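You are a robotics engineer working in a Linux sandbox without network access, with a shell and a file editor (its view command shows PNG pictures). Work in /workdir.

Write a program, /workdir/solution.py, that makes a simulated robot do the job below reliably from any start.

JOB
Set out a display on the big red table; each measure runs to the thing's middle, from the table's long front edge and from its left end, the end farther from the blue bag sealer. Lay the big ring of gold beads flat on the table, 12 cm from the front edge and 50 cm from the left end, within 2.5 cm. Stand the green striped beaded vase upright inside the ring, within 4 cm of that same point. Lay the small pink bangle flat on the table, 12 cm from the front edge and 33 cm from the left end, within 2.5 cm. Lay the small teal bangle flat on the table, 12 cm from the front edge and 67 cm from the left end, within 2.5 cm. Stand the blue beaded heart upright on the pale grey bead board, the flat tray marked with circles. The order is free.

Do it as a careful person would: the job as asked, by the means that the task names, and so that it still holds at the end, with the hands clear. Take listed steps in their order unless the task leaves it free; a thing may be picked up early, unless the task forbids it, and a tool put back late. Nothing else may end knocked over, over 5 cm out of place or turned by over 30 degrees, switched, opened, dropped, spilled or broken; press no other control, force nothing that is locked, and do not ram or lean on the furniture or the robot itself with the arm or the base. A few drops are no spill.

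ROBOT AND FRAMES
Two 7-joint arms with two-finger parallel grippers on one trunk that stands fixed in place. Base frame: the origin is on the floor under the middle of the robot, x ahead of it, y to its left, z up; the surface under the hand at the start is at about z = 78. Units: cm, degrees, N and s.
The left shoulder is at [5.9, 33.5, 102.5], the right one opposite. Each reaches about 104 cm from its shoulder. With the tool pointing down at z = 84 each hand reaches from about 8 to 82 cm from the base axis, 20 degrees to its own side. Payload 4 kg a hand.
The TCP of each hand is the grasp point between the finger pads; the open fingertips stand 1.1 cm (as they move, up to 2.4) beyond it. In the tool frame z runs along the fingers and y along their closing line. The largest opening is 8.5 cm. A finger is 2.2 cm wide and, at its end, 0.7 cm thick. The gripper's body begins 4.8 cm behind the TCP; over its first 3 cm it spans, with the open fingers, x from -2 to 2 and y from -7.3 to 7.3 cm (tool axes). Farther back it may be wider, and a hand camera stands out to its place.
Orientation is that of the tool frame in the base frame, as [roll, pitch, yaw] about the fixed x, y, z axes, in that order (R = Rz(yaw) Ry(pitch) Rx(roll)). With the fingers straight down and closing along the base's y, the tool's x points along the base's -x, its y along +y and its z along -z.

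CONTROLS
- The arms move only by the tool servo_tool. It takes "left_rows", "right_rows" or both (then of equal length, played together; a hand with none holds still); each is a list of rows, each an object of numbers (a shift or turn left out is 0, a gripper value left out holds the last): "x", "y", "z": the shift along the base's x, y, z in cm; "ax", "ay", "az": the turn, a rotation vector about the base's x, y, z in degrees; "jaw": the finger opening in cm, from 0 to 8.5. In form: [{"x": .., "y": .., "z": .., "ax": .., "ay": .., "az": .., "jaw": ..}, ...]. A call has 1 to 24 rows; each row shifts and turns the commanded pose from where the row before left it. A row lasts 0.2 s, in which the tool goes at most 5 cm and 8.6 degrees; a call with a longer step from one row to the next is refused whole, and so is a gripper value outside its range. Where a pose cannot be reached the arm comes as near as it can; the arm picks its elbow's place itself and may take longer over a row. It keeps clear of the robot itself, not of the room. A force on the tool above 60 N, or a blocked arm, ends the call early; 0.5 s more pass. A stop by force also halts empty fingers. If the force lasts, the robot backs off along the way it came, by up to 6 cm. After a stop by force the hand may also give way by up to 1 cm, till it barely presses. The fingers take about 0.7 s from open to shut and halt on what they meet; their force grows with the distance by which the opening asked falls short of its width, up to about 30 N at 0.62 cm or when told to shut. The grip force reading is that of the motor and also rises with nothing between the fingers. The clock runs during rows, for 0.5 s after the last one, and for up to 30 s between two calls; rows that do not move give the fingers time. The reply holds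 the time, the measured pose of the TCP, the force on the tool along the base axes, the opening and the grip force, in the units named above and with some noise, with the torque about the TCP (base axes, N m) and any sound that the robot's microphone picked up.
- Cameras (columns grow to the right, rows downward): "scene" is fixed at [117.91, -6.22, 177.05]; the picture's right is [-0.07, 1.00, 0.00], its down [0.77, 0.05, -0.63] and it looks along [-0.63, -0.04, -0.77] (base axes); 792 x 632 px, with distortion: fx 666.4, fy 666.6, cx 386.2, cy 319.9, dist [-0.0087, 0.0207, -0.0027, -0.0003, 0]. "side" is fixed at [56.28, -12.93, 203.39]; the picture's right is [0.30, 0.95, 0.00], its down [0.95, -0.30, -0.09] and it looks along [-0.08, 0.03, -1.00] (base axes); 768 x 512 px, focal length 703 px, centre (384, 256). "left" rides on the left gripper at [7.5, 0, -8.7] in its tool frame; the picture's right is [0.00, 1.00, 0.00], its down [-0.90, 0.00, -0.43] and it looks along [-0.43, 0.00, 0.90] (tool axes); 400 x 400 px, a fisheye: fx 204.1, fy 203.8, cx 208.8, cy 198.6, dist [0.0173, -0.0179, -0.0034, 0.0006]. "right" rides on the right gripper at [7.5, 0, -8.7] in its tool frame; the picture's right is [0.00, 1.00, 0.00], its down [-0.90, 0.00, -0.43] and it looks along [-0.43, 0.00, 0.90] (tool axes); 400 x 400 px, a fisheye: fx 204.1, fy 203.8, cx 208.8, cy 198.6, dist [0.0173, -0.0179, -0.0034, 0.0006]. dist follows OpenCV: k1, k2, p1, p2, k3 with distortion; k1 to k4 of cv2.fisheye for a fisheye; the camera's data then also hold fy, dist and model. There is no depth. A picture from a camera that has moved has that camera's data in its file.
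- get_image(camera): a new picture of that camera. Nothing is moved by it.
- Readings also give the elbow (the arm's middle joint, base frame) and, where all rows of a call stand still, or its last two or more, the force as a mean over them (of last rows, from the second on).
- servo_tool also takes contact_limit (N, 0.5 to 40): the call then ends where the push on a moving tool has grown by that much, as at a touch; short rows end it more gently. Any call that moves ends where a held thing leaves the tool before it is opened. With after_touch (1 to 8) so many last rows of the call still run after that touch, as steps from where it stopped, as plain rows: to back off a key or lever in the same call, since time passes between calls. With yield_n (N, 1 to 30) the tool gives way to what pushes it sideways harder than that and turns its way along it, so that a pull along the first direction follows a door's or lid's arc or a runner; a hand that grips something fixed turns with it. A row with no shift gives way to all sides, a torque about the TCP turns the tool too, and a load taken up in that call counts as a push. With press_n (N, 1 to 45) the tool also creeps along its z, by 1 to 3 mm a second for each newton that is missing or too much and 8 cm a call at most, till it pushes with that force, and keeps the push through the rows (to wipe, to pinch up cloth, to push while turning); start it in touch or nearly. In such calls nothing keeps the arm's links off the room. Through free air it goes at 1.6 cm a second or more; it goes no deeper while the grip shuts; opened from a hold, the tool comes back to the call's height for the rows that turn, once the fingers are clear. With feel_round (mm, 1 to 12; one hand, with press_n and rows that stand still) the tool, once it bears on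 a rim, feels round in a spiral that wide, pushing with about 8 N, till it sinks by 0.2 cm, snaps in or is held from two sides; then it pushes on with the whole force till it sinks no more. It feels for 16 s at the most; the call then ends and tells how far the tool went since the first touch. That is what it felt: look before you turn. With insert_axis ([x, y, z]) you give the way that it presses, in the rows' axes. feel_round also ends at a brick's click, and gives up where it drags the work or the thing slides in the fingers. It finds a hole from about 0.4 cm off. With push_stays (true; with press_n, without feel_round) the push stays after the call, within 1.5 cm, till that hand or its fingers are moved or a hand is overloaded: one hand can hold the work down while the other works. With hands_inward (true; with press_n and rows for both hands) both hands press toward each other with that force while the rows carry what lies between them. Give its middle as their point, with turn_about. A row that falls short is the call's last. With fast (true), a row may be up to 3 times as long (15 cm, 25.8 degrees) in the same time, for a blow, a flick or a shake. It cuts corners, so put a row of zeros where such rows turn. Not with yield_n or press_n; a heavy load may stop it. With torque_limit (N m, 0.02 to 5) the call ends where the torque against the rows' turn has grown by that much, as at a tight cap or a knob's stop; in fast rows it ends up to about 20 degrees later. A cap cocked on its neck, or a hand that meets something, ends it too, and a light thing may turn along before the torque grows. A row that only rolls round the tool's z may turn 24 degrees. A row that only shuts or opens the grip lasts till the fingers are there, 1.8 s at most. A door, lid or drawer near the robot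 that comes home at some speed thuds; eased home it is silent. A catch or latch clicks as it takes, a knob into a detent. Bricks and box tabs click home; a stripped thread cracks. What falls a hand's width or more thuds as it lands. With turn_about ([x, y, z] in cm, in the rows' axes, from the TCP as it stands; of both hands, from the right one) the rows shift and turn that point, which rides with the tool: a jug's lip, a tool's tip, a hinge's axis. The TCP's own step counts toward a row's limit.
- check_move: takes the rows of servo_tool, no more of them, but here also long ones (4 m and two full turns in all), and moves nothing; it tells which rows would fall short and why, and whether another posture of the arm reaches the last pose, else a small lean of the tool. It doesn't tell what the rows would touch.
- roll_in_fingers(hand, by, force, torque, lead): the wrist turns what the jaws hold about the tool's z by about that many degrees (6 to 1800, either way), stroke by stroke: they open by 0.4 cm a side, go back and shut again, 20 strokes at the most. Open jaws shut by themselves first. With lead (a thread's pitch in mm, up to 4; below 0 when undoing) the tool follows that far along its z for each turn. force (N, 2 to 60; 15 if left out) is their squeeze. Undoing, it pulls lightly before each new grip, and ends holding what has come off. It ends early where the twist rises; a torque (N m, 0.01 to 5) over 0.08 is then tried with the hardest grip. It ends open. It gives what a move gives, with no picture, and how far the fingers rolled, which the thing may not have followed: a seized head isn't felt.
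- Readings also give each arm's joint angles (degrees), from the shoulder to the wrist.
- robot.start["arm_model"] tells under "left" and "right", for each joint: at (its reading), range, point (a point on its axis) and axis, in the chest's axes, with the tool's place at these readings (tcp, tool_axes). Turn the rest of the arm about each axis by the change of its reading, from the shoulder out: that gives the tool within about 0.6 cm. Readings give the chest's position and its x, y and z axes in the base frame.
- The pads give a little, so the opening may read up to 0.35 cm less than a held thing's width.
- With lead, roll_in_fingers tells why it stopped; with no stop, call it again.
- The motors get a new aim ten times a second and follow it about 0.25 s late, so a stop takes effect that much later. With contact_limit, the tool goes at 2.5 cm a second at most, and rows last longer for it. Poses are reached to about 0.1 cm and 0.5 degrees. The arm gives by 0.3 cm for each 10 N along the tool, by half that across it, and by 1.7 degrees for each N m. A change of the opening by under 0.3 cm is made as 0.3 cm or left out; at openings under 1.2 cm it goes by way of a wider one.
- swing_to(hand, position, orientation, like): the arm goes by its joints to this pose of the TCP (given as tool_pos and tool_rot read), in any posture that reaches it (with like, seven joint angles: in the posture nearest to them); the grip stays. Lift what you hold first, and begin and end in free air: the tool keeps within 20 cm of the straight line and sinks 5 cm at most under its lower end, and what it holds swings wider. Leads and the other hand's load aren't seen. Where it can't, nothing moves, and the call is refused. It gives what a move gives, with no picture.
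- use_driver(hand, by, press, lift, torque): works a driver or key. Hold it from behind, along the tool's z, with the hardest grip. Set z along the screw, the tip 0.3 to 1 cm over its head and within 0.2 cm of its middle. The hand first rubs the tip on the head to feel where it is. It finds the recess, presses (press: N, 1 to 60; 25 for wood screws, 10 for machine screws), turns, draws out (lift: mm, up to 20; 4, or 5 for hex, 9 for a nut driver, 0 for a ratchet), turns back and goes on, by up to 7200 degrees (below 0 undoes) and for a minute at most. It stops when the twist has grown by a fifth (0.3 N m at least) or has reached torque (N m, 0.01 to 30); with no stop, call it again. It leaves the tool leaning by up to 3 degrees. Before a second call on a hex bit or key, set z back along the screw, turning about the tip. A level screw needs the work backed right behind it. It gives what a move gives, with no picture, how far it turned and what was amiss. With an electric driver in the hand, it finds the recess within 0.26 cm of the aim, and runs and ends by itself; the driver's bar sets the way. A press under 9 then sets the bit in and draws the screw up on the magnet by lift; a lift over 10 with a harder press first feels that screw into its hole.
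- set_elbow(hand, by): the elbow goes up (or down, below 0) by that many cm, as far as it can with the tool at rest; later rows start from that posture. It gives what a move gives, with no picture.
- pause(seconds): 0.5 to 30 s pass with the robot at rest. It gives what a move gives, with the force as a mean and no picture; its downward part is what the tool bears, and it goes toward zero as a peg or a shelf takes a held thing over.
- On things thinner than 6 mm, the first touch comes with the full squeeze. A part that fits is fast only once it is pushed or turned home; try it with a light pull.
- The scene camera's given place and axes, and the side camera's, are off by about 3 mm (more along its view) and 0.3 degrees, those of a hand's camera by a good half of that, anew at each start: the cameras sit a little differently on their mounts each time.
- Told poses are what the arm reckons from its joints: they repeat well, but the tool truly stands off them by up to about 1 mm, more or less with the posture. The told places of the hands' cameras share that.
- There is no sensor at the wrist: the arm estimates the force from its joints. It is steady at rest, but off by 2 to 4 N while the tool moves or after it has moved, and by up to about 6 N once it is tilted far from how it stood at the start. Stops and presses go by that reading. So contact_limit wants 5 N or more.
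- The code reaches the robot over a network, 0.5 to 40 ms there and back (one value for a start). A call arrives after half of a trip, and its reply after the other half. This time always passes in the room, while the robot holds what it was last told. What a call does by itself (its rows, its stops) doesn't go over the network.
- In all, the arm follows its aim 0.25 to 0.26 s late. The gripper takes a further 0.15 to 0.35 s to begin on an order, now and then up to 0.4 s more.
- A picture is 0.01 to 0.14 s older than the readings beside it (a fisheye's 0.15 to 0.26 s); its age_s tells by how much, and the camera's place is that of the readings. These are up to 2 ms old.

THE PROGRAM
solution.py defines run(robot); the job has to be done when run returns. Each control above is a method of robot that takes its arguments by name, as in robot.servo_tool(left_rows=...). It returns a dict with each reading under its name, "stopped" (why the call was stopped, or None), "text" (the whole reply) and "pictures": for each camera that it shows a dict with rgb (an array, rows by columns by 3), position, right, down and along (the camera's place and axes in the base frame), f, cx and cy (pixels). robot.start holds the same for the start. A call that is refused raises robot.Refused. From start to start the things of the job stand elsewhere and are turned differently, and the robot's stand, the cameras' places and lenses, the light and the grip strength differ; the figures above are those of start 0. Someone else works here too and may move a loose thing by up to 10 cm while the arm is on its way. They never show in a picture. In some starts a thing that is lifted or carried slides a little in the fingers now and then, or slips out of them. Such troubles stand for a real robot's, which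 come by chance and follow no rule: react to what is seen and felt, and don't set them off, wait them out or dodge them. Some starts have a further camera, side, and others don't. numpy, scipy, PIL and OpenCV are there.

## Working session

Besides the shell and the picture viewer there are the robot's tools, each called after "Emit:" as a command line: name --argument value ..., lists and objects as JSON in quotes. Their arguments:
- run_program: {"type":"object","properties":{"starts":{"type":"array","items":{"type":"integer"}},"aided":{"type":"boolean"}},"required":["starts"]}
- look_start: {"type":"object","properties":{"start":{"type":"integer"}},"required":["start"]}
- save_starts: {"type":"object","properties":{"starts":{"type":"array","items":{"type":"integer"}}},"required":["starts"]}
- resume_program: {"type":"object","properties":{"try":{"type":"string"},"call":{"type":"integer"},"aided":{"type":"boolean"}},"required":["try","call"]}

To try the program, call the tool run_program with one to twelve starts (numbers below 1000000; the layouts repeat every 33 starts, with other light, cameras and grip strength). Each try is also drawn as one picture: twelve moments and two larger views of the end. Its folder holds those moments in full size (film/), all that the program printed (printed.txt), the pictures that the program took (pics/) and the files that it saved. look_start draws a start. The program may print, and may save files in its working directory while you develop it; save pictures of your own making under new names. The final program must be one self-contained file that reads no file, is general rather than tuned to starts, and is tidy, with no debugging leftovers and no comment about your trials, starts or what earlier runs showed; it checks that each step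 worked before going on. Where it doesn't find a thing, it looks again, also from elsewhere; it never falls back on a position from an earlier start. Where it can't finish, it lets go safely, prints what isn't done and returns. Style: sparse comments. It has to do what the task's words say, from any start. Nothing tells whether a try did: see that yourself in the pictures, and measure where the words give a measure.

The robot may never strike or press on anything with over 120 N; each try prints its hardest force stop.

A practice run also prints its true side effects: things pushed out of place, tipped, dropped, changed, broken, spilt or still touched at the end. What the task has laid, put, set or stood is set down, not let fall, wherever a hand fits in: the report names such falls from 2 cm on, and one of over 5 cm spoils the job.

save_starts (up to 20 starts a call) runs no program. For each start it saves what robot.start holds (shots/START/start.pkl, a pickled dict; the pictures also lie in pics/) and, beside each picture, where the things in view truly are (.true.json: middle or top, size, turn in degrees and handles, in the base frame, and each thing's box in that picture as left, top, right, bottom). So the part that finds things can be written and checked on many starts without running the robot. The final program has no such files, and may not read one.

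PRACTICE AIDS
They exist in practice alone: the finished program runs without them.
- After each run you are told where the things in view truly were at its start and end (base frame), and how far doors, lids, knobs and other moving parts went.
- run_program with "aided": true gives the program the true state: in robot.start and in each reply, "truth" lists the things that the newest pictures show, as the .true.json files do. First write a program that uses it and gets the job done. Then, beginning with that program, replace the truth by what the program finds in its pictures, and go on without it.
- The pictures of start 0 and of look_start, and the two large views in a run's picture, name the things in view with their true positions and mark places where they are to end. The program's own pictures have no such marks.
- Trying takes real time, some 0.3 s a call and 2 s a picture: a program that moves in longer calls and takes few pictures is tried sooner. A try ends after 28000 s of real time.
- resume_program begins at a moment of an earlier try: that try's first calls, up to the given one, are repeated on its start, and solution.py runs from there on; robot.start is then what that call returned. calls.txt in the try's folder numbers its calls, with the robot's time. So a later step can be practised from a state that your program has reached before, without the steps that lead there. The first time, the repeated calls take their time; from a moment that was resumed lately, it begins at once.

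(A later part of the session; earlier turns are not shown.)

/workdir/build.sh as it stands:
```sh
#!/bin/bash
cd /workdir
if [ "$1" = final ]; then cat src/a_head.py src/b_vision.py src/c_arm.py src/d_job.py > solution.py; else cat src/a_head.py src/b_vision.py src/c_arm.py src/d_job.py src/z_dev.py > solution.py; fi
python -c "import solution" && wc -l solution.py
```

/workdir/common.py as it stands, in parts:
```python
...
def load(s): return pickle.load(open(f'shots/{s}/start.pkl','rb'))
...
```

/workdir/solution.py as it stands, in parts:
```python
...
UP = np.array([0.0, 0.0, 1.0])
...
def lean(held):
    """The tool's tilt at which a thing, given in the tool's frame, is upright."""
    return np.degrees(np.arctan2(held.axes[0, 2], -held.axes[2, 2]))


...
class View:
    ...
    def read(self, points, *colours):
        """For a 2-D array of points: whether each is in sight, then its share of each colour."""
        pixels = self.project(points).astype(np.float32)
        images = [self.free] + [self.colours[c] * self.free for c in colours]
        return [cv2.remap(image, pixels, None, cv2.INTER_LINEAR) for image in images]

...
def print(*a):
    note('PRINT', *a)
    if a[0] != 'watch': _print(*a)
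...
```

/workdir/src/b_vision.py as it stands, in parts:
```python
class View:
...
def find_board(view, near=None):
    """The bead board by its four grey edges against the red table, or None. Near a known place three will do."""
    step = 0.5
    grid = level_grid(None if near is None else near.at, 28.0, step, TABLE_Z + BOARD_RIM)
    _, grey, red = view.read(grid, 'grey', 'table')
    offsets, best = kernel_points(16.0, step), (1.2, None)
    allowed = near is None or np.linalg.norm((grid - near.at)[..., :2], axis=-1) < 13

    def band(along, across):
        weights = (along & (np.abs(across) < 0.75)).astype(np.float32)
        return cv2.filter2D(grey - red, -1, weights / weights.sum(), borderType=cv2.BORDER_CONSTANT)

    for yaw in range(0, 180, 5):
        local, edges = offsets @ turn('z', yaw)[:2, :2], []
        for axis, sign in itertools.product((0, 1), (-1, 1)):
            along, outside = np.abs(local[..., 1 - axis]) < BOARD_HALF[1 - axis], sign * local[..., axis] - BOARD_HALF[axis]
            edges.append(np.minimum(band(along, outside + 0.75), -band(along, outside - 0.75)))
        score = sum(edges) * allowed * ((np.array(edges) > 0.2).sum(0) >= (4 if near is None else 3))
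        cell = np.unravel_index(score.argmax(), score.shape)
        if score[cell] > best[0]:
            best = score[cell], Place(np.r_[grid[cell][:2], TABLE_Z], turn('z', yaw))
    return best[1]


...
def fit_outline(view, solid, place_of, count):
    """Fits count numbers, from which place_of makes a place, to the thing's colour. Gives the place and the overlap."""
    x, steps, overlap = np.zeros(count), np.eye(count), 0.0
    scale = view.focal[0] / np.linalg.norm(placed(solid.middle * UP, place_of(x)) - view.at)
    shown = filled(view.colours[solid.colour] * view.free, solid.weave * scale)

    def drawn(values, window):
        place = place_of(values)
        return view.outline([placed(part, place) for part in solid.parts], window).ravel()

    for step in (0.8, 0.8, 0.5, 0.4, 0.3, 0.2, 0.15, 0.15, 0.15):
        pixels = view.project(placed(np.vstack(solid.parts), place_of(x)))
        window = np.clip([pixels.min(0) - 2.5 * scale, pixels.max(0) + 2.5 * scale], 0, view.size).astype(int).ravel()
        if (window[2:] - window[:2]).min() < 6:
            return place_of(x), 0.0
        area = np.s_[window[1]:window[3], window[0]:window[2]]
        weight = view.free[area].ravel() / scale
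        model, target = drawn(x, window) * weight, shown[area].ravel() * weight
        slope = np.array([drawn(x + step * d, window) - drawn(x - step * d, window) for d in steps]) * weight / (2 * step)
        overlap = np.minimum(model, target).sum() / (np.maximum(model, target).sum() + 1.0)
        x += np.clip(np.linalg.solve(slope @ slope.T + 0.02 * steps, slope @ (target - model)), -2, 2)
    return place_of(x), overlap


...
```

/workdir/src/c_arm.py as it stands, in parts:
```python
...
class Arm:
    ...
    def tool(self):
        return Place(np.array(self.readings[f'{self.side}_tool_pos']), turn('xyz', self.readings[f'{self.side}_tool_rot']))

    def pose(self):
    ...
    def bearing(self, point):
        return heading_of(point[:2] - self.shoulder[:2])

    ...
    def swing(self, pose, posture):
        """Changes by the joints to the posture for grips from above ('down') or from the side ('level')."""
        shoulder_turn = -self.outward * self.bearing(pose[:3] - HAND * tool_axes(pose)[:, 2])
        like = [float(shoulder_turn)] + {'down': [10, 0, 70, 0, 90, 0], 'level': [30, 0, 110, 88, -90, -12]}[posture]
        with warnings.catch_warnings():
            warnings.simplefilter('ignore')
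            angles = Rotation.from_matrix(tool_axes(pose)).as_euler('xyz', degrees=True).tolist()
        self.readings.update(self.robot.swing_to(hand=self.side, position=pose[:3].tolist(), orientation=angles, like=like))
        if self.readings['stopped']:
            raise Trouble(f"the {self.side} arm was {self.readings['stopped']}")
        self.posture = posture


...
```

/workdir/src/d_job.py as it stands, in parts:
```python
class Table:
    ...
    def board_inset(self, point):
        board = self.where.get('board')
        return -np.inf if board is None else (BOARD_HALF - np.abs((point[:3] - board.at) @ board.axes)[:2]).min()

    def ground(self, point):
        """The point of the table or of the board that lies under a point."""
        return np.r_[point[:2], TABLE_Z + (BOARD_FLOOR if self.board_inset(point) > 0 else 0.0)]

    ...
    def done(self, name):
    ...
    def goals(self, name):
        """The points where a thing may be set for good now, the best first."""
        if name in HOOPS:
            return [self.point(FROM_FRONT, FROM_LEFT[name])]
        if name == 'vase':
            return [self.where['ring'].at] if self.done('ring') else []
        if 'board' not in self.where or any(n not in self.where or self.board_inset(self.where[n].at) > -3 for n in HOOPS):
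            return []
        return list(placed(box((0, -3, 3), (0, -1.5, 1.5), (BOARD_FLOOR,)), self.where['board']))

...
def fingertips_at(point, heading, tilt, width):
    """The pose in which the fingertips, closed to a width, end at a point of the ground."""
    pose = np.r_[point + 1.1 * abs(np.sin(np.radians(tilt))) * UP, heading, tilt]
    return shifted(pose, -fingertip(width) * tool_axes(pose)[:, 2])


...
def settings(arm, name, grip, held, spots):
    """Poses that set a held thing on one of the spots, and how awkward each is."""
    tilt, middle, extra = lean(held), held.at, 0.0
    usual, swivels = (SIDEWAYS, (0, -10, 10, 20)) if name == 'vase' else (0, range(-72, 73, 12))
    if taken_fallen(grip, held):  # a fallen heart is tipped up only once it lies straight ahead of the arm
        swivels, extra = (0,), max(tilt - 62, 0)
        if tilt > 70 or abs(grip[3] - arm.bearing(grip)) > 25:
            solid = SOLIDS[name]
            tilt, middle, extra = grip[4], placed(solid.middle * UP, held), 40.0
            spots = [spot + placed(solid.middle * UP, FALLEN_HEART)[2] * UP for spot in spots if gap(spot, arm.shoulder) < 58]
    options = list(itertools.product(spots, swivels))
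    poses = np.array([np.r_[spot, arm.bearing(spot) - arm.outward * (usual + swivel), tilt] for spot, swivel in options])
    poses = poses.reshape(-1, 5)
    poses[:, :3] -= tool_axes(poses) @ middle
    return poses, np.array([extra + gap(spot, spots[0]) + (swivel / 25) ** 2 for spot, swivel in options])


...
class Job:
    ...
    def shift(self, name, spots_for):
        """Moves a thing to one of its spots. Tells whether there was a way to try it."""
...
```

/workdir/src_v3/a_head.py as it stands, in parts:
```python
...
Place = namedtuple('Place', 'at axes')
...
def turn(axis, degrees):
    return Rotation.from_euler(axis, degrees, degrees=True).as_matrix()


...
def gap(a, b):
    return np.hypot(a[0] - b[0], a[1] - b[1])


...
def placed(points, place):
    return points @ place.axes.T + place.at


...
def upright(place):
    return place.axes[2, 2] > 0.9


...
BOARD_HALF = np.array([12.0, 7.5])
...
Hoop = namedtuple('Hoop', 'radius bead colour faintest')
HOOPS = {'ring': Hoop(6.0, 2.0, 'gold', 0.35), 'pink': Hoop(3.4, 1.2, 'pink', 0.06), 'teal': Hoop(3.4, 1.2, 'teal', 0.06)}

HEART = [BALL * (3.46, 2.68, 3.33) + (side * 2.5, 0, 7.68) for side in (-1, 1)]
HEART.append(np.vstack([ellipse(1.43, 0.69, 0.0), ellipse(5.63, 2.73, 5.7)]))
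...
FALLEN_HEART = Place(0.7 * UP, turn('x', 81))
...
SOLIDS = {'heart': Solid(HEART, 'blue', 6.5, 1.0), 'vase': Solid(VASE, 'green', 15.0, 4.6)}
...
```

```bash
cd /workdir; sed -n 260,545p src/d_job.py; cat src/z_dev.py; cat chk.py
```

```text
            if camera in self.robot.start['pictures']:
                table.views.append(View(self.robot.get_image(camera=camera)['pictures'][camera]))
        table.map_clutter()

    def search(self, names):
        """Looks from further places for things that aren't found, and for the table's corner."""
        table = self.table
        names = [name for name in names if name not in table.where and self.searches[name] < 4]
        self.searches.update(names)
        stations = ((-20, 56, 28), (28, 46, 10), (-35, 46, 10), (10, 58, 28))
        for (swivel, distance, tilt), arm in itertools.product(stations, self.arms[::-1]):
            names = [name for name in names if name not in table.where]
            if not names and table.corner is not None:
                return
            at = arm.shoulder + distance * direction(swivel * arm.outward)
            self.travel(arm, np.r_[at[:2], CEILING - 1, swivel * arm.outward, tilt])
            table.glance([self.look(arm)], names)
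            table.corner = table.corner or find_corner([view for view in table.views if view.fisheye])
        if 'board' in table.where and self.look_closely('board', (0, -30, 30)):
            table.glance(table.views[-1:], [name for name in names if name not in table.where])

    def look_closely(self, name, swivels):
        """Takes the handier camera close to a thing, from a side that one of the swivels gives."""
        place, vase = self.table.where[name], self.table.where.get('vase')
        target, tilts, distances = placed(3 * UP, place), (5, 15, 28, 40), (20, 27, 34)
        if name == 'vase':
            target, distances = placed(30 * UP, place), (11, 14)
        elif name == 'ring' and vase is not None and gap(vase.at, place.at) < 6:
            tilts = (50, 40)
        space, options = self.table.space(), []
        for arm in self.arms:
            poses = viewpoints(target, arm.bearing(target) + np.array(swivels), tilts, distances)
            costs = space.cost(arm, poses, hand_balls(OPEN)) + np.arange(len(poses)) + gap(arm.shoulder, target)
            costs += 5 * (gap(arm.pose(), arm.lookout) < 1)
            options += [(cost, arm, pose) for cost, pose in zip(costs, poses) if cost < np.inf]
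        if options:
            _, arm, pose = min(options, key=lambda option: option[0])
            self.travel(arm, pose)
        return bool(options) and self.table.measure(self.look(arm), name)

    def inspect(self, name):
        """Measures a thing from close by, and searches for it if it isn't where it was."""
        for _ in range(2):
            self.search([name])
            if name not in self.table.where:
                break
            if self.look_closely(name, (0, -30, 30)) or self.look_closely(name, (-50, 50)):
                return
            del self.table.where[name]
        raise Trouble(f'the {name} is not to be seen')

    def best_setting(self, space, arm, name, grip, held, spots):
        poses, costs = settings(arm, name, grip, held, spots)
        if not len(poses):
            return np.inf, None
        hand = hand_balls(BODIES[name].jaw)
        load = placed_balls(BODIES[name].balls * (1, 1, 1, 0 if name == 'vase' else 1), held)
        costs += space.cost(arm, poses, np.vstack([hand, load]))
        costs += space.cost(arm, np.array([shifted(pose, way_out(name, pose)) for pose in poses]), hand)
        return costs.min(), poses[costs.argmin()] if costs.min() < np.inf else None

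    def plan(self, name, spots):
        """The arm and grip that best take a thing to one of the spots, or None."""
        place, space = self.table.where[name], self.table.space(name)
        hand, best = hand_balls(BODIES[name].jaw), (np.inf, None)
        for arm in self.arms:
            poses, costs = grips(arm, name, place, self.table.ground)
            if not len(poses):
                continue
            costs += space.cost(arm, poses, hand)
            costs += space.cost(arm, np.array([shifted(pose, way_out(name, pose)) for pose in poses]), hand)
            for failed_arm, failed in self.failed_grips[name]:
                costs += 8 * (failed_arm is arm) * (np.abs(poses - failed) < (2, 2, 2, 8, 3)).all(1)
            for i in np.argsort(costs):
                if costs[i] >= best[0]:
                    break
                held = within(place, tool_place(poses[i]))
                cost = costs[i] + self.best_setting(space, arm, name, poses[i], held, spots)[0]
                if cost < best[0]:
                    best = cost, (arm, poses[i])
        return best[1]

    def aim(self, arm, name, pose, limit):
        """Looks at the thing once more and gives the grip that follows its small shift."""
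        old = self.table.where[name]
        if not self.table.measure(arm.look(), name):
            raise Trouble(f'the {name} has gone from under the hand')
        new = self.table.where[name]
        swivel = (heading_of(new.axes[:, 0]) - heading_of(old.axes[:, 0]) + 90) % 180 - 90
        if gap(new.at, old.at) > limit or abs(swivel) > 15 or upright(new) != upright(old):
            raise Trouble(f'the {name} has moved')
        shift = (new.at - old.at) * (1, 1, 0)
        if name == 'vase':  # seen from the side, its distance is less sure than it was from above
            shift = tool_axes(pose)[:, 1] * (shift @ tool_axes(pose)[:, 1])
            self.table.where[name] = Place(old.at + shift, old.axes)
        return np.r_[old.at + shift + turn('z', swivel) @ (pose[:3] - old.at), pose[3] + swivel, pose[4]]

    def take(self, arm, name, pose):
        """Closes the hand on a thing, looking at it on the way in, and lifts it."""
        body, out = BODIES[name], way_out(name, pose)
        if name == 'vase':
            self.travel(arm, shifted(pose, out + 12 * UP))
            self.aim(arm, name, pose, 4.0)
            if arm.probe(shifted(pose, out), STEADY):
                raise Trouble('the hand met something on its way to the vase')
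        else:
            self.travel(arm, shifted(pose, out))
            arm.jaw(body.jaw)
        for before, after, limit in ((1.0, 0.5, 2.5), (0.5, 0.0, 1.2)):
            pose = self.aim(arm, name, pose, limit)
            arm.settle(shifted(pose, out * before))
            if arm.probe(shifted(pose, out * after)) and arm.distance(pose) > 0.5:
                raise Trouble(f'the hand met something on its way to the {name}')
        arm.settle(pose)
        if name == 'heart':
            self.aim(arm, name, pose, 0.9)
        arm.jaw(0)
        if not arm.holds(name):
            raise Trouble(f'the fingers missed the {name}')
        view = arm.look()
        if name in HOOPS:
            self.table.measure(view, name)
        at, axes = within(self.table.where[name], arm.tool())
        arm.load = Load(name, arm.pose(), Place(at * (1, name in HOOPS, 1), axes), arm.opening(), view)
        self.table.unsure.add(name)
        arm.move(shifted(arm.pose(), body.lift * UP), SLOW)

    def watch(self, arm):
        """Checks how a held heart or vase sits in the fingers, and whether the place that it goes to has moved."""
        load, view = arm.load, arm.look()
        self.table.where[load.name] = load.place(arm.pose())
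        if load.name == 'vase':
            then, now = (fit_held(view, SOLIDS['vase'], tool_place(pose), load.held)
                         for view, pose in ((load.view, load.grip), (view, arm.pose())))
            if not (then and now):
                raise Slip('the vase is not seen in the fingers')
            spin = now.axes @ then.axes.T
            held = Place(now.at + spin @ (load.held.at - then.at), spin @ load.held.axes)
            print('watch', held.at - load.held.at, lean(held) - lean(load.held))
            arm.load = load._replace(held=held)
        self.table.glance([view, self.other(arm).look().without(arm.fingers())], [SUPPORTS[load.name]])

    def hover(self, arm, spots_for):
        """Carries the load to just above the best of its spots, and gives the pose that sets it there."""
        name, grip, held = arm.load[:3]
        pose = self.best_setting(self.table.space(name), arm, name, grip, held, spots_for(name))[1]
        if pose is None:
            raise Trouble(f'there is no room to set the {name} down')
        self.follow(arm, shifted(pose, BODIES[name].lift * UP))
        return pose

    def put(self, arm, spots_for):
        """Carries the load to one of its spots, sets it down and draws the hand back."""
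        name, pose = arm.load.name, self.hover(arm, spots_for)
        if name in SOLIDS:
            self.watch(arm)
            pose = self.hover(arm, spots_for)
        above = shifted(pose, BODIES[name].lift * UP)
        arm.settle(above)
        touched = arm.probe(shifted(pose, (0.0 if name in HOOPS else -0.5) * UP))
        if touched and arm.pose()[2] > pose[2] + (2.0 if name == 'heart' else 1.2):
            arm.move(above, SLOW)
            raise Trouble(f'the {name} met something before it was down')
        self.table.where[name] = arm.load.place(pose)
        self.release(arm, name)

    def release(self, arm, name):
        arm.load = None
        if name in SOLIDS:
            arm.jaw(min(arm.opening() + 0.7, OPEN))
        arm.jaw(BODIES[name].jaw)
        arm.move(shifted(arm.pose(), way_out(name, arm.pose())), STEADY)

    def side_view(self, arm):
        """A picture of a hand's load that the other hand takes, as nearly along the closing line as it can."""
        other, load = self.other(arm), arm.load
        self.table.where[load.name] = load.place(arm.pose())
        target = placed(SOLIDS[load.name].middle * UP, load.place(arm.pose()))
        poses = viewpoints(target, other.bearing(target) + np.arange(-45, 46, 15), (40, 55, 70), (24, 32, 42))
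        costs = self.space_for(other).cost(other, poses, hand_balls(OPEN))
        costs += 0.4 * np.linalg.norm(poses[:, :3] - target, axis=1)
        costs -= 30 * np.abs(tool_axes(poses)[..., 2] @ arm.tool().axes[:, 1])
        for i in np.argsort(costs):
            if costs[i] < np.inf and other.reaches([poses[i]]):
                self.follow(other, poses[i])
                view = other.look().without(arm.fingers())
                self.follow(other, other.lookout)
                return view
        raise Trouble(f'the {other.side} hand cannot look at the {load.name}')

    def rescue(self, arm):
        """Sees how a heart or vase that has slid now sits in the fingers, and stands it on the nearest clear ground."""
        load, view = arm.load, self.side_view(arm)
        held = load.held
        for _ in range(2):
            held = held and fit_held(view, SOLIDS[load.name], arm.tool(), held)
        if held is None:
            raise Trouble(f'the {load.name} is not seen in the fingers')
        print('watch', held.at - load.held.at, lean(held) - lean(load.held))
        arm.load = Load(load.name, arm.pose(), held, arm.opening(), arm.look())
        foot = arm.load.place(arm.pose()).at
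        arm.move(shifted(arm.pose(), self.table.ground(foot) + BODIES[load.name].lift * UP - foot), SLOW)
        self.put(arm, lambda name: self.table.spots_round(foot) + self.table.spare_spots(name))

    def let_go(self, arm, name, origin, trouble):
        """After a step that failed: sets down what is still held, and backs the hand away."""
        self.table.unsure.add(name)
        if arm.load and not isinstance(trouble, Slip):
            trouble = self.attempt(self.put, arm, lambda _: [origin] + self.table.spare_spots(name))
        for _ in range(3):
            if isinstance(trouble, Slip) and name in SOLIDS and arm.holds(name) and not taken_fallen(*arm.load[1:3]):
                trouble = self.attempt(self.rescue, arm)
        if trouble is None:
            return
        load, arm.load = arm.load, None
        if load and arm.holds(name):
            foot = load.place(arm.pose()).at
            arm.probe(shifted(arm.pose(), self.table.ground(foot) - foot - 1.5 * UP))
        if load:
            self.table.where[name] = load.place(arm.pose())
        if load or arm.pose()[2] < origin[2] + (27 if name == 'vase' else 13):
            self.release(arm, name)

    def shift(self, name, spots_for):
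        """Moves a thing to one of its spots. Tells whether there was a way to try it."""
        self.table.map_clutter()
        plan = self.plan(name, spots_for(name))
        if plan is None:
            return False
        arm, pose = plan
        self.tries[name] += 1
        origin = self.table.ground(self.table.where[name].at)
        trouble = self.attempt(self.take, arm, name, pose) or self.attempt(self.put, arm, spots_for)
        if trouble:
            self.failed_grips[name].append(plan)
            self.let_go(arm, name, origin, trouble)
        else:
            self.inspect(name)
        return True

    def step(self):
        """Moves the next thing that needs it. Tells whether there was anything to try."""
        table = self.table

        def to_do():
            return [name for name in TASKS if name in table.where and not table.done(name) and self.tries[name] < 8]

        if 'vase' in table.unsure and 'vase' in table.where:
            self.inspect('vase')
        names = to_do()
        for name in names:
            if SUPPORTS.get(name) in table.unsure & set(table.where):
                self.inspect(SUPPORTS[name])
            if table.goals(name) or not upright(table.where[name]):
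                self.inspect(name)
                if table.done(name) or self.shift(name, table.goals if upright(table.where[name]) else table.spare_spots):
                    return True
        for name in reversed(names):
            if name not in self.set_aside:
                self.set_aside.add(name)
                self.inspect(name)
                if self.shift(name, table.spare_spots):
                    return True
        for name in [name for name in THINGS if name in table.unsure and name in table.where]:
            self.inspect(name)
        return not set(to_do()) <= set(names)

    def run(self):
        for _ in range(24):
            try:
                self.survey()
                if self.table.corner is None or not self.step():
                    break
            except self.troubles as trouble:
                print(trouble)
        for arm in self.arms:
            self.attempt(self.travel, arm, arm.lookout)
        left = [task for name, task in TASKS.items() if not self.table.done(name)]
        print('Not done: ' + '; '.join(left) if left else 'The display is set out.')


def run(robot):
    Job(robot).run()


# ---- development logging (not in the final file) ----
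import pickle, time, traceback
np.set_printoptions(precision=2, suppress=True, linewidth=200)
LOG, CALLS = [], []
def note(*a):
    with open('out.txt', 'a') as f: _print(*a, file=f)
def stack():
    return '>'.join(f.name for f in traceback.extract_stack()[:-2] if f.name in ('survey','search','inspect','take','put','watch','release','let_go','aim','change_posture','follow'))
class Spy:
    def __init__(s, r): s.r = r; s.start = r.start; s.Refused = r.Refused; s.st = {k: v for k, v in r.start.items() if k not in ('pictures', 'arm_model')}; s.n = 0
    def __getattr__(s, name):
        def f(**kw):
            s.n += 1
            try: r = getattr(s.r, name)(**kw)
            except s.Refused as e: note(s.n, name, 'REFUSED', e); raise
            s.st.update({k: v for k, v in r.items() if k not in ('pictures',)})
            if name == 'get_image':
                LOG.append(dict(tag=stack(), n=s.n, cam=kw['camera'], pic=r['pictures'][kw['camera']], truth=r.get('truth'), st=dict(s.st))); note(s.n, 'pic', len(LOG) - 1, kw['camera'], stack())
            elif name == 'check_move':
                if 'fall short' in r['text']: note(s.n, 'check', r['text'][:400])
            else:
                h = kw.get('hand') or ('left' if 'left_rows' in kw else 'right')
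                CALLS.append((stack(), h, dict(s.st)))
                note(s.n, name[:5], h[0], 't=%.0f' % r['clock'], Arm(None, h, r).pose(), 'o', r[h + '_opening'], 'F', r[h + '_contact_force'], 'q', np.round(r[h + '_joint angles']).astype(int).tolist(), stack(), (r['stopped'] or '')[:70], *[l for l in r['text'].split('\n') if 'sound' in l or 'hear' in l or 'thud' in l or 'short' in l])
            return r
        return f
_find, _plan, _print = Table.find, Job.plan, print
def print(*a):
    note('PRINT', *a)
    if a[0] != 'watch': _print(*a)
def find(self, view, name):
    p = _find(self, view, name)
    note('     find', name, None if p is None else (p.at, '%.0f' % heading_of(p.axes[:, 0]), 'up' if upright(p) else 'LYING'))
    return p
def plan(self, name, spots):
    t = time.time(); p = _plan(self, name, spots); note('   PLAN', name, p and (p[0].side, p[1]), '%.1fs' % (time.time() - t))
    CALLS.append(('plan', name, dict(where={k: tuple(v) for k, v in self.table.where.items()}, clutter=self.table.clutter.astype(np.float16), corner=tuple(self.table.corner))))
    return p
Table.find, Job.plan = find, plan
def run(robot):
    job = Job(Spy(robot))
    try: job.run()
    finally:
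        note('CORNER', job.table.corner and job.table.corner.at, 'WHERE', {k: v.at for k, v in job.table.where.items()})
        pickle.dump(LOG, open('log.pkl', 'wb')); pickle.dump(CALLS, open('calls.pkl', 'wb'))
# end-state errors from the dev logs
import sys,pickle,numpy as np,re
for d in sys.argv[1:]:
    C=pickle.load(open(d+'/calls.pkl','rb')); o=open(d+'/out.txt').read()
    print(d[5:],'t',[c[2]['clock'] for c in C if c[0]!='plan'][-1],[l[6:60] for l in o.split('\n') if l.startswith('PRINT') and 'set out' not in l and 'watch' not in l or 'REFUSED' in l])
```

```bash
cd /workdir; cp -r src src_v4; python - <<'E'
p='src/d_job.py'; s=open(p).read()
s=s.replace('''    """The pose in which the fingertips, closed to a width, end at a point of the ground."""
    pose = np.r_[point + 1.1 * abs(np.sin(np.radians(tilt))) * UP, heading, tilt]''','''    """The pose in which the fingertips, closed to a width, just clear a point of the ground."""
    pose = np.r_[point + (0.1 + 1.1 * abs(np.sin(np.radians(tilt)))) * UP, heading, tilt]''')
s=s.replace("            print('watch', held.at - load.held.at, lean(held) - lean(load.held))\n","")
s=s.replace("        print('watch', held.at - load.held.at, lean(held) - lean(load.held))\n","")
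open(p,'w').write(s)
E
./build.sh; grep -n "print" src/[a-d]*.py; awk 'length>120{print FILENAME": "FNR": "length}' src/[a-d]*.py; python -m pyflakes solution.py 2>&1 | head
```

```text
1241 solution.py
src/d_job.py:195:            print(trouble)
src/d_job.py:532:                print(trouble)
src/d_job.py:536:        print('Not done: ' + '; '.join(left) if left else 'The display is set out.')
src/a_head.py: 137: 122
src/b_vision.py: 150: 124
src/b_vision.py: 226: 122
src/c_arm.py: 45: 123
src/c_arm.py: 135: 124
src/d_job.py: 94: 123
src/d_job.py: 153: 126
src/d_job.py: 155: 121
src/d_job.py: 513: 122
python3.13: No module named pyflakes
```

```bash
cd /workdir; python - <<'E'
import re
def rep(p,a,b):
    s=open(p).read(); assert s.count(a)==1,(p,a); open(p,'w').write(s.replace(a,b))
rep('src/a_head.py',"""HOOPS = {'ring': Hoop(6.0, 2.0, 'gold', 0.35), 'pink': Hoop(3.4, 1.2, 'pink', 0.06), 'teal': Hoop(3.4, 1.2, 'teal', 0.06)}""",
"""HOOPS = {'ring': Hoop(6.0, 2.0, 'gold', 0.35),
         'pink': Hoop(3.4, 1.2, 'pink', 0.06),
         'teal': Hoop(3.4, 1.2, 'teal', 0.06)}""")
rep('src/b_vision.py',"""            along, outside = np.abs(local[..., 1 - axis]) < BOARD_HALF[1 - axis], sign * local[..., axis] - BOARD_HALF[axis]
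""","""            along = np.abs(local[..., 1 - axis]) < BOARD_HALF[1 - axis]
            outside = sign * local[..., axis] - BOARD_HALF[axis]
""")
rep('src/b_vision.py',"""        slope = np.array([drawn(x + step * d, window) - drawn(x - step * d, window) for d in steps]) * weight / (2 * step)
""","""        slope = np.array([drawn(x + step * d, window) - drawn(x - step * d, window) for d in steps])
        slope *= weight / (2 * step)
""")
rep('src/c_arm.py',"""        return Place(np.array(self.readings[f'{self.side}_tool_pos']), turn('xyz', self.readings[f'{self.side}_tool_rot']))
""","""        position, angles = self.readings[f'{self.side}_tool_pos'], self.readings[f'{self.side}_tool_rot']
        return Place(np.array(position), turn('xyz', angles))
""")
rep('src/c_arm.py',"""        self.readings.update(self.robot.swing_to(hand=self.side, position=pose[:3].tolist(), orientation=angles, like=like))
""","""        reply = self.robot.swing_to(hand=self.side, position=pose[:3].tolist(), orientation=angles, like=like)
        self.readings.update(reply)
""")
rep('src/d_job.py',"""        if 'board' not in self.where or any(n not in self.where or self.board_inset(self.where[n].at) > -3 for n in HOOPS):
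            return []
""","""        cleared = all(hoop in self.where and self.board_inset(self.where[hoop].at) <= -3 for hoop in HOOPS)
        if 'board' not in self.where or not cleared:
            return []
""")
rep('src/d_job.py',"""            solid = SOLIDS[name]
            tilt, middle, extra = grip[4], placed(solid.middle * UP, held), 40.0
            spots = [spot + placed(solid.middle * UP, FALLEN_HEART)[2] * UP for spot in spots if gap(spot, arm.shoulder) < 58]
    options = list(itertools.product(spots, swivels))
    poses = np.array([np.r_[spot, arm.bearing(spot) - arm.outward * (usual + swivel), tilt] for spot, swivel in options])
    poses = poses.reshape(-1, 5)
""","""            centre = SOLIDS[name].middle * UP
            tilt, middle, extra = grip[4], placed(centre, held), 40.0
            spots = [spot + placed(centre, FALLEN_HEART)[2] * UP for spot in spots if gap(spot, arm.shoulder) < 58]
    options = list(itertools.product(spots, swivels))
    poses = [np.r_[spot, arm.bearing(spot) - arm.outward * (usual + swivel), tilt] for spot, swivel in options]
    poses = np.array(poses).reshape(-1, 5)
""")
rep('src/d_job.py',"""                if table.done(name) or self.shift(name, table.goals if upright(table.where[name]) else table.spare_spots):
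""","""                spots_for = table.goals if upright(table.where[name]) else table.spare_spots
                if table.done(name) or self.shift(name, spots_for):
""")
E
sed -n 130,140p src/c_arm.py; awk 'length>120{print FILENAME": "FNR": "length}' src/[a-d]*.py; ./build.sh
python - <<'E'
import ast,re,collections
s=''.join(open(f'/workdir/src/{n}.py').read() for n in ('a_head','b_vision','c_arm','d_job'))
t=ast.parse(s)
defs=[]
for n in ast.walk(t):
    if isinstance(n,(ast.FunctionDef,ast.ClassDef)): defs.append(n.name)
for n in t.body:
    if isinstance(n,ast.Assign):
        for x in ast.walk(n.targets[0]):
            if isinstance(x,ast.Name): defs.append(x.id)
    if isinstance(n,(ast.Import,ast.ImportFrom)):
        defs+= [a.asname or a.name for a in n.names]
for d in defs:
    c=len(re.findall(r'\b'+d+r'\b',s))
    if c<2: print('unused',d)
# unused locals
for f in ast.walk(t):
    if isinstance(f,ast.FunctionDef):
        st={x.id for x in ast.walk(f) if isinstance(x,ast.Name) and isinstance(x.ctx,ast.Store)}|{a.arg for a in f.args.args}
        ld={x.id for x in ast.walk(f) if isinstance(x,ast.Name) and isinstance(x.ctx,ast.Load)}
        u=st-ld-{'_','self'}
        if u: print(f.name,u)
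E
```

```text
        """Changes by the joints to the posture for grips from above ('down') or from the side ('level')."""
        shoulder_turn = -self.outward * self.bearing(pose[:3] - HAND * tool_axes(pose)[:, 2])
        like = [float(shoulder_turn)] + {'down': [10, 0, 70, 0, 90, 0], 'level': [30, 0, 110, 88, -90, -12]}[posture]
        with warnings.catch_warnings():
            warnings.simplefilter('ignore')
            angles = Rotation.from_matrix(tool_axes(pose)).as_euler('xyz', degrees=True).tolist()
        reply = self.robot.swing_to(hand=self.side, position=pose[:3].tolist(), orientation=angles, like=like)
        self.readings.update(reply)
        if self.readings['stopped']:
            raise Trouble(f"the {self.side} arm was {self.readings['stopped']}")
        self.posture = posture
1249 solution.py
```

Emit:
run_program --starts '[80,90,91,92,93,94,95,96]' --aided true

```text
start 80: the program ran to its end; ended at 357 s after 244 calls; force stops 0; side effects: none; picture: runs/033_start80/film.png
truly, at the start (base frame, cm): bead ring middle [58.0, -15.9, 79.0], turned -15.0 degrees; threading table front edge top [52.5, -4.0, 78.0], turned -90.0 degrees; striped beaded vase middle [52.4, -57.7, 93.4], turned 151.0 degrees; bead bangle middle [75.2, 5.0, 79.1], turned -90.0 degrees; bead bangle middle [75.7, -5.0, 79.1], turned -90.0 degrees; beaded heart middle [47.0, 43.8, 83.4], turned 179.0 degrees; bead board top [75.2, 0.0, 78.5], turned -90.0 degrees; jar lid middle [72.2, -23.5, 87.4], turned -90.0 degrees; screw-top jar middle [72.2, -23.5, 82.9], turned -90.0 degrees; bag sealer time dial middle [72.1, -33.5, 83.2], turned to 0.0 degrees (shut 0.0, open 180.0); beaded pen pot middle [77.2, -17.0, 82.3], turned -90.0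 degrees; bead board middle [75.2, 0.0, 78.6], turned -90.0 degrees
truly, at the end (base frame, cm): bead ring middle [52.3, 10.6, 79.0], turned 10.0 degrees; threading table front edge top [52.5, -4.0, 78.0], turned -90.0 degrees; striped beaded vase middle [52.2, 10.4, 93.4], turned -139.0 degrees; bead bangle middle [52.2, 27.9, 78.6], turned -56.0 degrees; bead bangle middle [52.3, -6.5, 78.6], turned -82.0 degrees; beaded heart middle [74.9, 0.0, 83.9], turned 154.0 degrees; bead board top [75.2, 0.0, 78.5], turned -90.0 degrees; jar lid middle [72.2, -23.5, 87.4], turned -90.0 degrees; beaded duck middle [68.1, 26.5, 81.7], turned -110.0 degrees; bag sealer time dial middle [72.1, -33.5, 83.2], turned to 0.0 degrees (shut 0.0, open 180.0)
truly, parts that move: bag sealer time dial turns from 0 (shut) to 180 (open) degrees: 0 at the start, 0 to 0 on the way, 0 at the end; bag sealer power switch turns from -28 (shut) to 28 (open) degrees: -28 at the start, -28 to -28 on the way, -28 at the end; counting scale tare button slides from 0 (shut) to 2 (open) mm: -0 at the start, -0 to -0 on the way, -0 at the end; bag sealer arm turns from -13 (shut) to 0 (open) degrees: -13 at the start, -13 to -13 on the way, -13 at the end
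the teal slipped
the fingers missed the teal
The display is set out.

start 90: the program ran to its end; ended at 318 s after 203 calls; force stops 0; side effects: none; picture: runs/033_start90/film.png
truly, at the start (base frame, cm): bead ring middle [55.1, -20.1, 79.0], turned -104.0 degrees; threading table front edge top [57.5, -9.0, 78.0], turned -90.0 degrees; striped beaded vase middle [62.1, -53.3, 93.4], turned -84.0 degrees; bead bangle middle [80.8, 0.0, 79.1], turned -90.0 degrees; bead bangle middle [81.3, -10.0, 79.1], turned -90.0 degrees; beaded heart middle [50.9, 37.2, 83.4], turned 125.0 degrees; bead board top [80.8, -5.0, 78.5], turned -90.0 degrees; beaded duck middle [73.7, 21.5, 81.7], turned -110.0 degrees
truly, at the end (base frame, cm): bead ring middle [57.1, 6.1, 79.0], turned -82.0 degrees; threading table front edge top [57.5, -9.0, 78.0], turned -90.0 degrees; striped beaded vase middle [56.9, 6.7, 93.4], turned -26.0 degrees; bead bangle middle [56.9, 23.4, 78.6], turned -76.0 degrees; bead bangle middle [56.9, -10.4, 78.6], turned -89.0 degrees; beaded heart middle [80.9, -5.0, 83.9], turned 153.0 degrees; bead board top [80.8, -5.1, 78.5], turned -90.0 degrees; jar lid middle [77.8, -28.5, 87.4], turned -90.0 degrees
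truly, parts that move: bag sealer power switch turns from -28 (shut) to 28 (open) degrees: -28 at the start, -28 to -28 on the way, -28 at the end; bag sealer time dial turns from 0 (shut) to 180 (open) degrees: 0 at the start, 0 to 0 on the way, 0 at the end; bag sealer arm turns from -13 (shut) to 0 (open) degrees: -13 at the start, -13 to -13 on the way, -13 at the end; counting scale tare button slides from 0 (shut) to 2 (open) mm: -0 at the start, -0 to -0 on the way, -0 at the end; bead spinner power switch turns from -28 (shut) to 28 (open) degrees: -28 at the start, -28 to -28 on the way, -28 at the end
The display is set out.

start 91: the program ran to its end; ended at 329 s after 216 calls; force stops 0; side effects: none; picture: runs/033_start91/film.png
truly, at the start (base frame, cm): bead ring middle [55.6, -17.8, 79.0], turned -20.0 degrees; threading table front edge top [47.5, -9.0, 78.0], turned -90.0 degrees; striped beaded vase middle [46.2, -42.5, 93.4], turned -116.0 degrees; bead bangle middle [79.3, 0.0, 79.1], turned -90.0 degrees; bead bangle middle [79.8, -10.0, 79.1], turned -90.0 degrees; beaded heart middle [46.1, 37.3, 83.4], turned -51.0 degrees; bead board top [79.3, -5.0, 78.5], turned -90.0 degrees; beaded duck middle [72.2, 21.5, 81.7], turned -110.0 degrees; thread spool middle [76.3, 14.0, 80.2], turned -90.0 degrees; bag sealer time dial middle [67.1, -38.5, 83.2], turned to 0.0 degrees (shut 0.0, open 180.0); jar lid middle [76.3, -28.5, 87.4], turned -90.0 degrees
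truly, at the end (base frame, cm): bead ring middle [46.9, 6.0, 79.0], turned 4.0 degrees; threading table front edge top [47.5, -9.0, 78.0], turned -90.0 degrees; striped beaded vase middle [46.9, 5.9, 93.4], turned -59.0 degrees; bead bangle middle [47.1, 22.9, 78.6], turned -68.0 degrees; bead bangle middle [47.0, -11.1, 78.6], turned -109.0 degrees; beaded heart middle [77.3, -0.1, 83.9], turned -24.0 degrees; bead board top [79.3, -5.0, 78.5], turned -90.0 degrees; bag sealer time dial middle [67.1, -38.5, 83.2], turned to 0.0 degrees (shut 0.0, open 180.0); jar lid middle [76.3, -28.5, 87.4], turned -90.0 degrees
truly, parts that move: bag sealer time dial turns from 0 (shut) to 180 (open) degrees: 0 at the start, 0 to 0 on the way, 0 at the end; bag sealer arm turns from -13 (shut) to 0 (open) degrees: -13 at the start, -13 to -13 on the way, -13 at the end; bag sealer power switch turns from -28 (shut) to 28 (open) degrees: -28 at the start, -28 to -28 on the way, -28 at the end; bead gauge power switch turns from -28 (shut) to 28 (open) degrees: -28 at the start, -28 to -28 on the way, -28 at the end; bead spinner power switch turns from -28 (shut) to 28 (open) degrees: -28 at the start, -28 to -28 on the way, -28 at the end; counting scale tare button slides from 0 (shut) to 2 (open) mm: -0 at the start, -0 to -0 on the way, -0 at the end
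the heart slipped
The display is set out.

start 92: the program ran to its end; ended at 606 s after 473 calls; force stops 0; side effects: none; picture: runs/033_start92/film.png
truly, at the start (base frame, cm): bead ring middle [53.5, -20.1, 79.0], turned -167.0 degrees; threading table front edge top [47.5, -9.0, 78.0], turned -90.0 degrees; striped beaded vase middle [49.6, -39.7, 93.4], turned -109.0 degrees; bead bangle middle [79.6, 0.0, 79.1], turned -90.0 degrees; bead bangle middle [80.1, -10.0, 79.1], turned -90.0 degrees; beaded heart middle [42.5, 39.9, 83.4], turned -125.0 degrees; bead board top [79.6, -5.0, 78.5], turned -90.0 degrees; bag sealer time dial middle [67.1, -38.5, 83.2], turned to 0.0 degrees (shut 0.0, open 180.0); beaded duck middle [72.5, 21.5, 81.7], turned -110.0 degrees; jar lid middle [76.6, -28.5, 87.4], turned -90.0 degrees; thread spool middle [76.6, 14.0, 80.2], turned -90.0 degrees; screw-top jar middle [76.6, -28.5, 82.9], turned -90.0 degrees; bead cup middle [76.6, 30.0, 81.8], turned -90.0 degrees
truly, at the end (base frame, cm): bead ring middle [47.6, 5.4, 79.0], turned -163.0 degrees; threading table front edge top [47.5, -9.0, 78.0], turned -90.0 degrees; striped beaded vase middle [47.6, 5.2, 93.4], turned -59.0 degrees; bead bangle middle [47.7, 22.9, 78.6], turned -61.0 degrees; bead bangle middle [47.1, -11.0, 78.6], turned -142.0 degrees; beaded heart middle [53.8, 41.6, 83.4], turned 10.0 degrees; bead board top [79.6, -5.0, 78.5], turned -90.0 degrees; bag sealer time dial middle [67.1, -38.5, 83.2], turned to 0.0 degrees (shut 0.0, open 180.0); jar lid middle [76.6, -28.5, 87.4], turned -90.0 degrees
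truly, parts that move: bag sealer time dial turns from 0 (shut) to 180 (open) degrees: 0 at the start, 0 to 0 on the way, 0 at the end; bag sealer arm turns from -13 (shut) to 0 (open) degrees: -13 at the start, -13 to -13 on the way, -13 at the end; bag sealer power switch turns from -28 (shut) to 28 (open) degrees: -28 at the start, -28 to -28 on the way, -28 at the end; bead spinner power switch turns from -28 (shut) to 28 (open) degrees: -28 at the start, -28 to -28 on the way, -28 at the end; bead gauge power switch turns from -28 (shut) to 28 (open) degrees: -28 at the start, -28 to -28 on the way, -28 at the end; bead gauge thumb lever turns from 0 (shut) to 17 (open) degrees: -0 at the start, -0 to -0 on the way, -0 at the end; counting scale tare button slides from 0 (shut) to 2 (open) mm: -0 at the start, -0 to -0 on the way, -0 at the end
the heart slipped
the heart slipped
the left arm finds no clear way
the left arm finds no clear way
the left arm finds no clear way
the left arm finds no clear way
the left arm finds no clear way
the left arm finds no clear way
the left arm finds no clear way
Not done: stand the heart on the board

start 93: the program ran to its end; ended at 321 s after 216 calls; force stops 0; side effects: none; picture: runs/033_start93/film.png
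truly, at the start (base frame, cm): bead ring middle [47.3, -17.5, 79.0], turned -45.0 degrees; threading table front edge top [52.5, -14.0, 78.0], turned -90.0 degrees; striped beaded vase middle [62.4, -49.6, 93.4], turned 5.0 degrees; bead bangle middle [77.6, -5.0, 79.1], turned -90.0 degrees; bead bangle middle [78.1, -15.0, 79.1], turned -90.0 degrees; beaded heart middle [49.3, 29.5, 83.4], turned -168.0 degrees; bead board top [77.6, -10.0, 78.5], turned -90.0 degrees
truly, at the end (base frame, cm): bead ring middle [52.3, 0.5, 79.0], turned -24.0 degrees; threading table front edge top [52.5, -14.0, 78.0], turned -90.0 degrees; striped beaded vase middle [52.3, 1.2, 93.4], turned 57.0 degrees; bead bangle middle [51.8, 18.0, 78.6], turned -72.0 degrees; bead bangle middle [51.9, -15.9, 78.6], turned -91.0 degrees; beaded heart middle [77.3, -10.1, 83.9], turned -162.0 degrees; bead board top [77.6, -10.0, 78.5], turned -90.0 degrees; jar lid middle [74.6, -33.5, 87.4], turned -90.0 degrees
truly, parts that move: bag sealer time dial turns from 0 (shut) to 180 (open) degrees: 0 at the start, 0 to 0 on the way, 0 at the end; bag sealer power switch turns from -28 (shut) to 28 (open) degrees: -28 at the start, -28 to -28 on the way, -28 at the end; bead gauge power switch turns from -28 (shut) to 28 (open) degrees: -28 at the start, -28 to -28 on the way, -28 at the end; counting scale tare button slides from 0 (shut) to 2 (open) mm: -0 at the start, -0 to -0 on the way, -0 at the end; bead spinner power switch turns from -28 (shut) to 28 (open) degrees: -28 at the start, -28 to -28 on the way, -28 at the end; bag sealer arm turns from -13 (shut) to 0 (open) degrees: -13 at the start, -13 to -13 on the way, -13 at the end
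the right arm finds no clear way
The display is set out.

start 94: the program ran to its end; ended at 306 s after 199 calls; force stops 0; side effects: none; picture: runs/033_start94/film.png
truly, at the start (base frame, cm): bead ring middle [47.7, -24.0, 79.0], turned 92.0 degrees; threading table front edge top [52.5, -14.0, 78.0], turned -90.0 degrees; striped beaded vase middle [60.1, -58.8, 93.4], turned 68.0 degrees; bead bangle middle [76.1, -5.0, 79.1], turned -90.0 degrees; bead bangle middle [76.6, -15.0, 79.1], turned -90.0 degrees; beaded heart middle [44.0, 39.0, 83.4], turned -85.0 degrees; bead board top [76.1, -10.0, 78.5], turned -90.0 degrees; jar lid middle [73.1, -33.5, 87.4], turned -90.0 degrees
truly, at the end (base frame, cm): bead ring middle [52.3, 0.9, 79.0], turned 104.0 degrees; threading table front edge top [52.5, -14.0, 78.0], turned -90.0 degrees; striped beaded vase middle [52.2, 1.1, 93.4], turned 114.0 degrees; bead bangle middle [52.1, 17.6, 78.6], turned -81.0 degrees; bead bangle middle [52.3, -16.4, 78.6], turned -91.0 degrees; beaded heart middle [75.9, -10.1, 83.9], turned -163.0 degrees; bead board top [76.1, -10.0, 78.5], turned -90.0 degrees; jar lid middle [73.1, -33.5, 87.4], turned -90.0 degrees
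truly, parts that move: bag sealer power switch turns from -28 (shut) to 28 (open) degrees: -28 at the start, -28 to -28 on the way, -28 at the end; bag sealer time dial turns from 0 (shut) to 180 (open) degrees: 0 at the start, 0 to 0 on the way, 0 at the end; counting scale tare button slides from 0 (shut) to 2 (open) mm: -0 at the start, -0 to -0 on the way, -0 at the end; bead spinner power switch turns from -28 (shut) to 28 (open) degrees: -28 at the start, -28 to -28 on the way, -28 at the end; bag sealer arm turns from -13 (shut) to 0 (open) degrees: -13 at the start, -13 to -13 on the way, -13 at the end
The display is set out.

start 95: the program ran to its end; ended at 318 s after 207 calls; force stops 0; side effects: none; picture: runs/033_start95/film.png
truly, at the start (base frame, cm): bead ring middle [43.2, -20.2, 79.0], turned 17.0 degrees; threading table front edge top [47.5, -9.0, 78.0], turned -90.0 degrees; striped beaded vase middle [54.6, -58.0, 93.4], turned -176.0 degrees; bead bangle middle [75.0, 3.5, 79.1], turned -90.0 degrees; bead bangle middle [75.5, -6.5, 79.1], turned -90.0 degrees; beaded heart middle [47.8, 36.4, 83.4], turned -49.0 degrees; bead board top [75.0, -1.5, 78.5], turned -90.0 degrees; beaded duck middle [67.9, 25.0, 81.7], turned -110.0 degrees; thread spool middle [72.0, 17.5, 80.2], turned -90.0 degrees; jar lid middle [72.0, -25.0, 87.4], turned -90.0 degrees; bead cup middle [72.0, 33.5, 81.8], turned -90.0 degrees
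truly, at the end (base frame, cm): bead ring middle [47.0, 5.6, 79.0], turned 27.0 degrees; threading table front edge top [47.5, -9.0, 78.0], turned -90.0 degrees; striped beaded vase middle [46.8, 6.1, 93.4], turned -105.0 degrees; bead bangle middle [47.1, 22.7, 78.6], turned -52.0 degrees; bead bangle middle [46.7, -11.4, 78.6], turned -122.0 degrees; beaded heart middle [75.2, -1.5, 83.9], turned -26.0 degrees; bead board top [75.0, -1.5, 78.5], turned -90.0 degrees; jar lid middle [72.0, -25.0, 87.4], turned -90.0 degrees; bag sealer time dial middle [67.1, -38.5, 83.2], turned to 0.0 degrees (shut 0.0, open 180.0); beaded duck middle [67.9, 25.0, 81.7], turned -110.0 degrees
truly, parts that move: bag sealer time dial turns from 0 (shut) to 180 (open) degrees: 0 at the start, 0 to 0 on the way, 0 at the end; bag sealer power switch turns from -28 (shut) to 28 (open) degrees: -28 at the start, -28 to -28 on the way, -28 at the end; bead gauge power switch turns from -28 (shut) to 28 (open) degrees: -28 at the start, -28 to -28 on the way, -28 at the end; counting scale tare button slides from 0 (shut) to 2 (open) mm: -0 at the start, -0 to -0 on the way, -0 at the end; bead spinner power switch turns from -28 (shut) to 28 (open) degrees: -28 at the start, -28 to -28 on the way, -28 at the end; bag sealer arm turns from -13 (shut) to 0 (open) degrees: -13 at the start, -13 to -13 on the way, -13 at the end
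The display is set out.

start 96: the program ran to its end; ended at 298 s after 195 calls; force stops 0; side effects: none; picture: runs/033_start96/film.png
truly, at the start (base frame, cm): bead ring middle [46.9, -22.3, 79.0], turned 36.0 degrees; threading table front edge top [52.5, -9.0, 78.0], turned -90.0 degrees; striped beaded vase middle [46.0, -49.8, 93.4], turned 74.0 degrees; bead bangle middle [76.9, 0.0, 79.1], turned -90.0 degrees; bead bangle middle [77.4, -10.0, 79.1], turned -90.0 degrees; beaded heart middle [53.4, 35.8, 83.4], turned -21.0 degrees; bead board top [76.9, -5.0, 78.5], turned -90.0 degrees; jar lid middle [73.9, -28.5, 87.4], turned -90.0 degrees; bag sealer time dial middle [72.1, -38.5, 83.2], turned to 0.0 degrees (shut 0.0, open 180.0); screw-top jar middle [73.9, -28.5, 82.9], turned -90.0 degrees; beaded pen pot middle [78.9, -22.0, 82.3], turned -90.0 degrees
truly, at the end (base frame, cm): bead ring middle [52.2, 6.2, 79.0], turned 61.0 degrees; threading table front edge top [52.5, -9.0, 78.0], turned -90.0 degrees; striped beaded vase middle [52.3, 6.4, 93.4], turned 132.0 degrees; bead bangle middle [52.2, 23.3, 78.6], turned -9.0 degrees; bead bangle middle [52.0, -10.8, 78.6], turned -134.0 degrees; beaded heart middle [76.4, -4.4, 83.9], turned -28.0 degrees; bead board top [76.9, -5.0, 78.5], turned -90.0 degrees; jar lid middle [73.9, -28.5, 87.4], turned -90.0 degrees
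truly, parts that move: bag sealer time dial turns from 0 (shut) to 180 (open) degrees: 0 at the start, 0 to 0 on the way, 0 at the end; bag sealer power switch turns from -28 (shut) to 28 (open) degrees: -28 at the start, -28 to -28 on the way, -28 at the end; counting scale tare button slides from 0 (shut) to 2 (open) mm: -0 at the start, -0 to -0 on the way, -0 at the end; bead spinner power switch turns from -28 (shut) to 28 (open) degrees: -28 at the start, -28 to -28 on the way, -28 at the end; bag sealer arm turns from -13 (shut) to 0 (open) degrees: -13 at the start, -13 to -13 on the way, -13 at the end
The display is set out.
```

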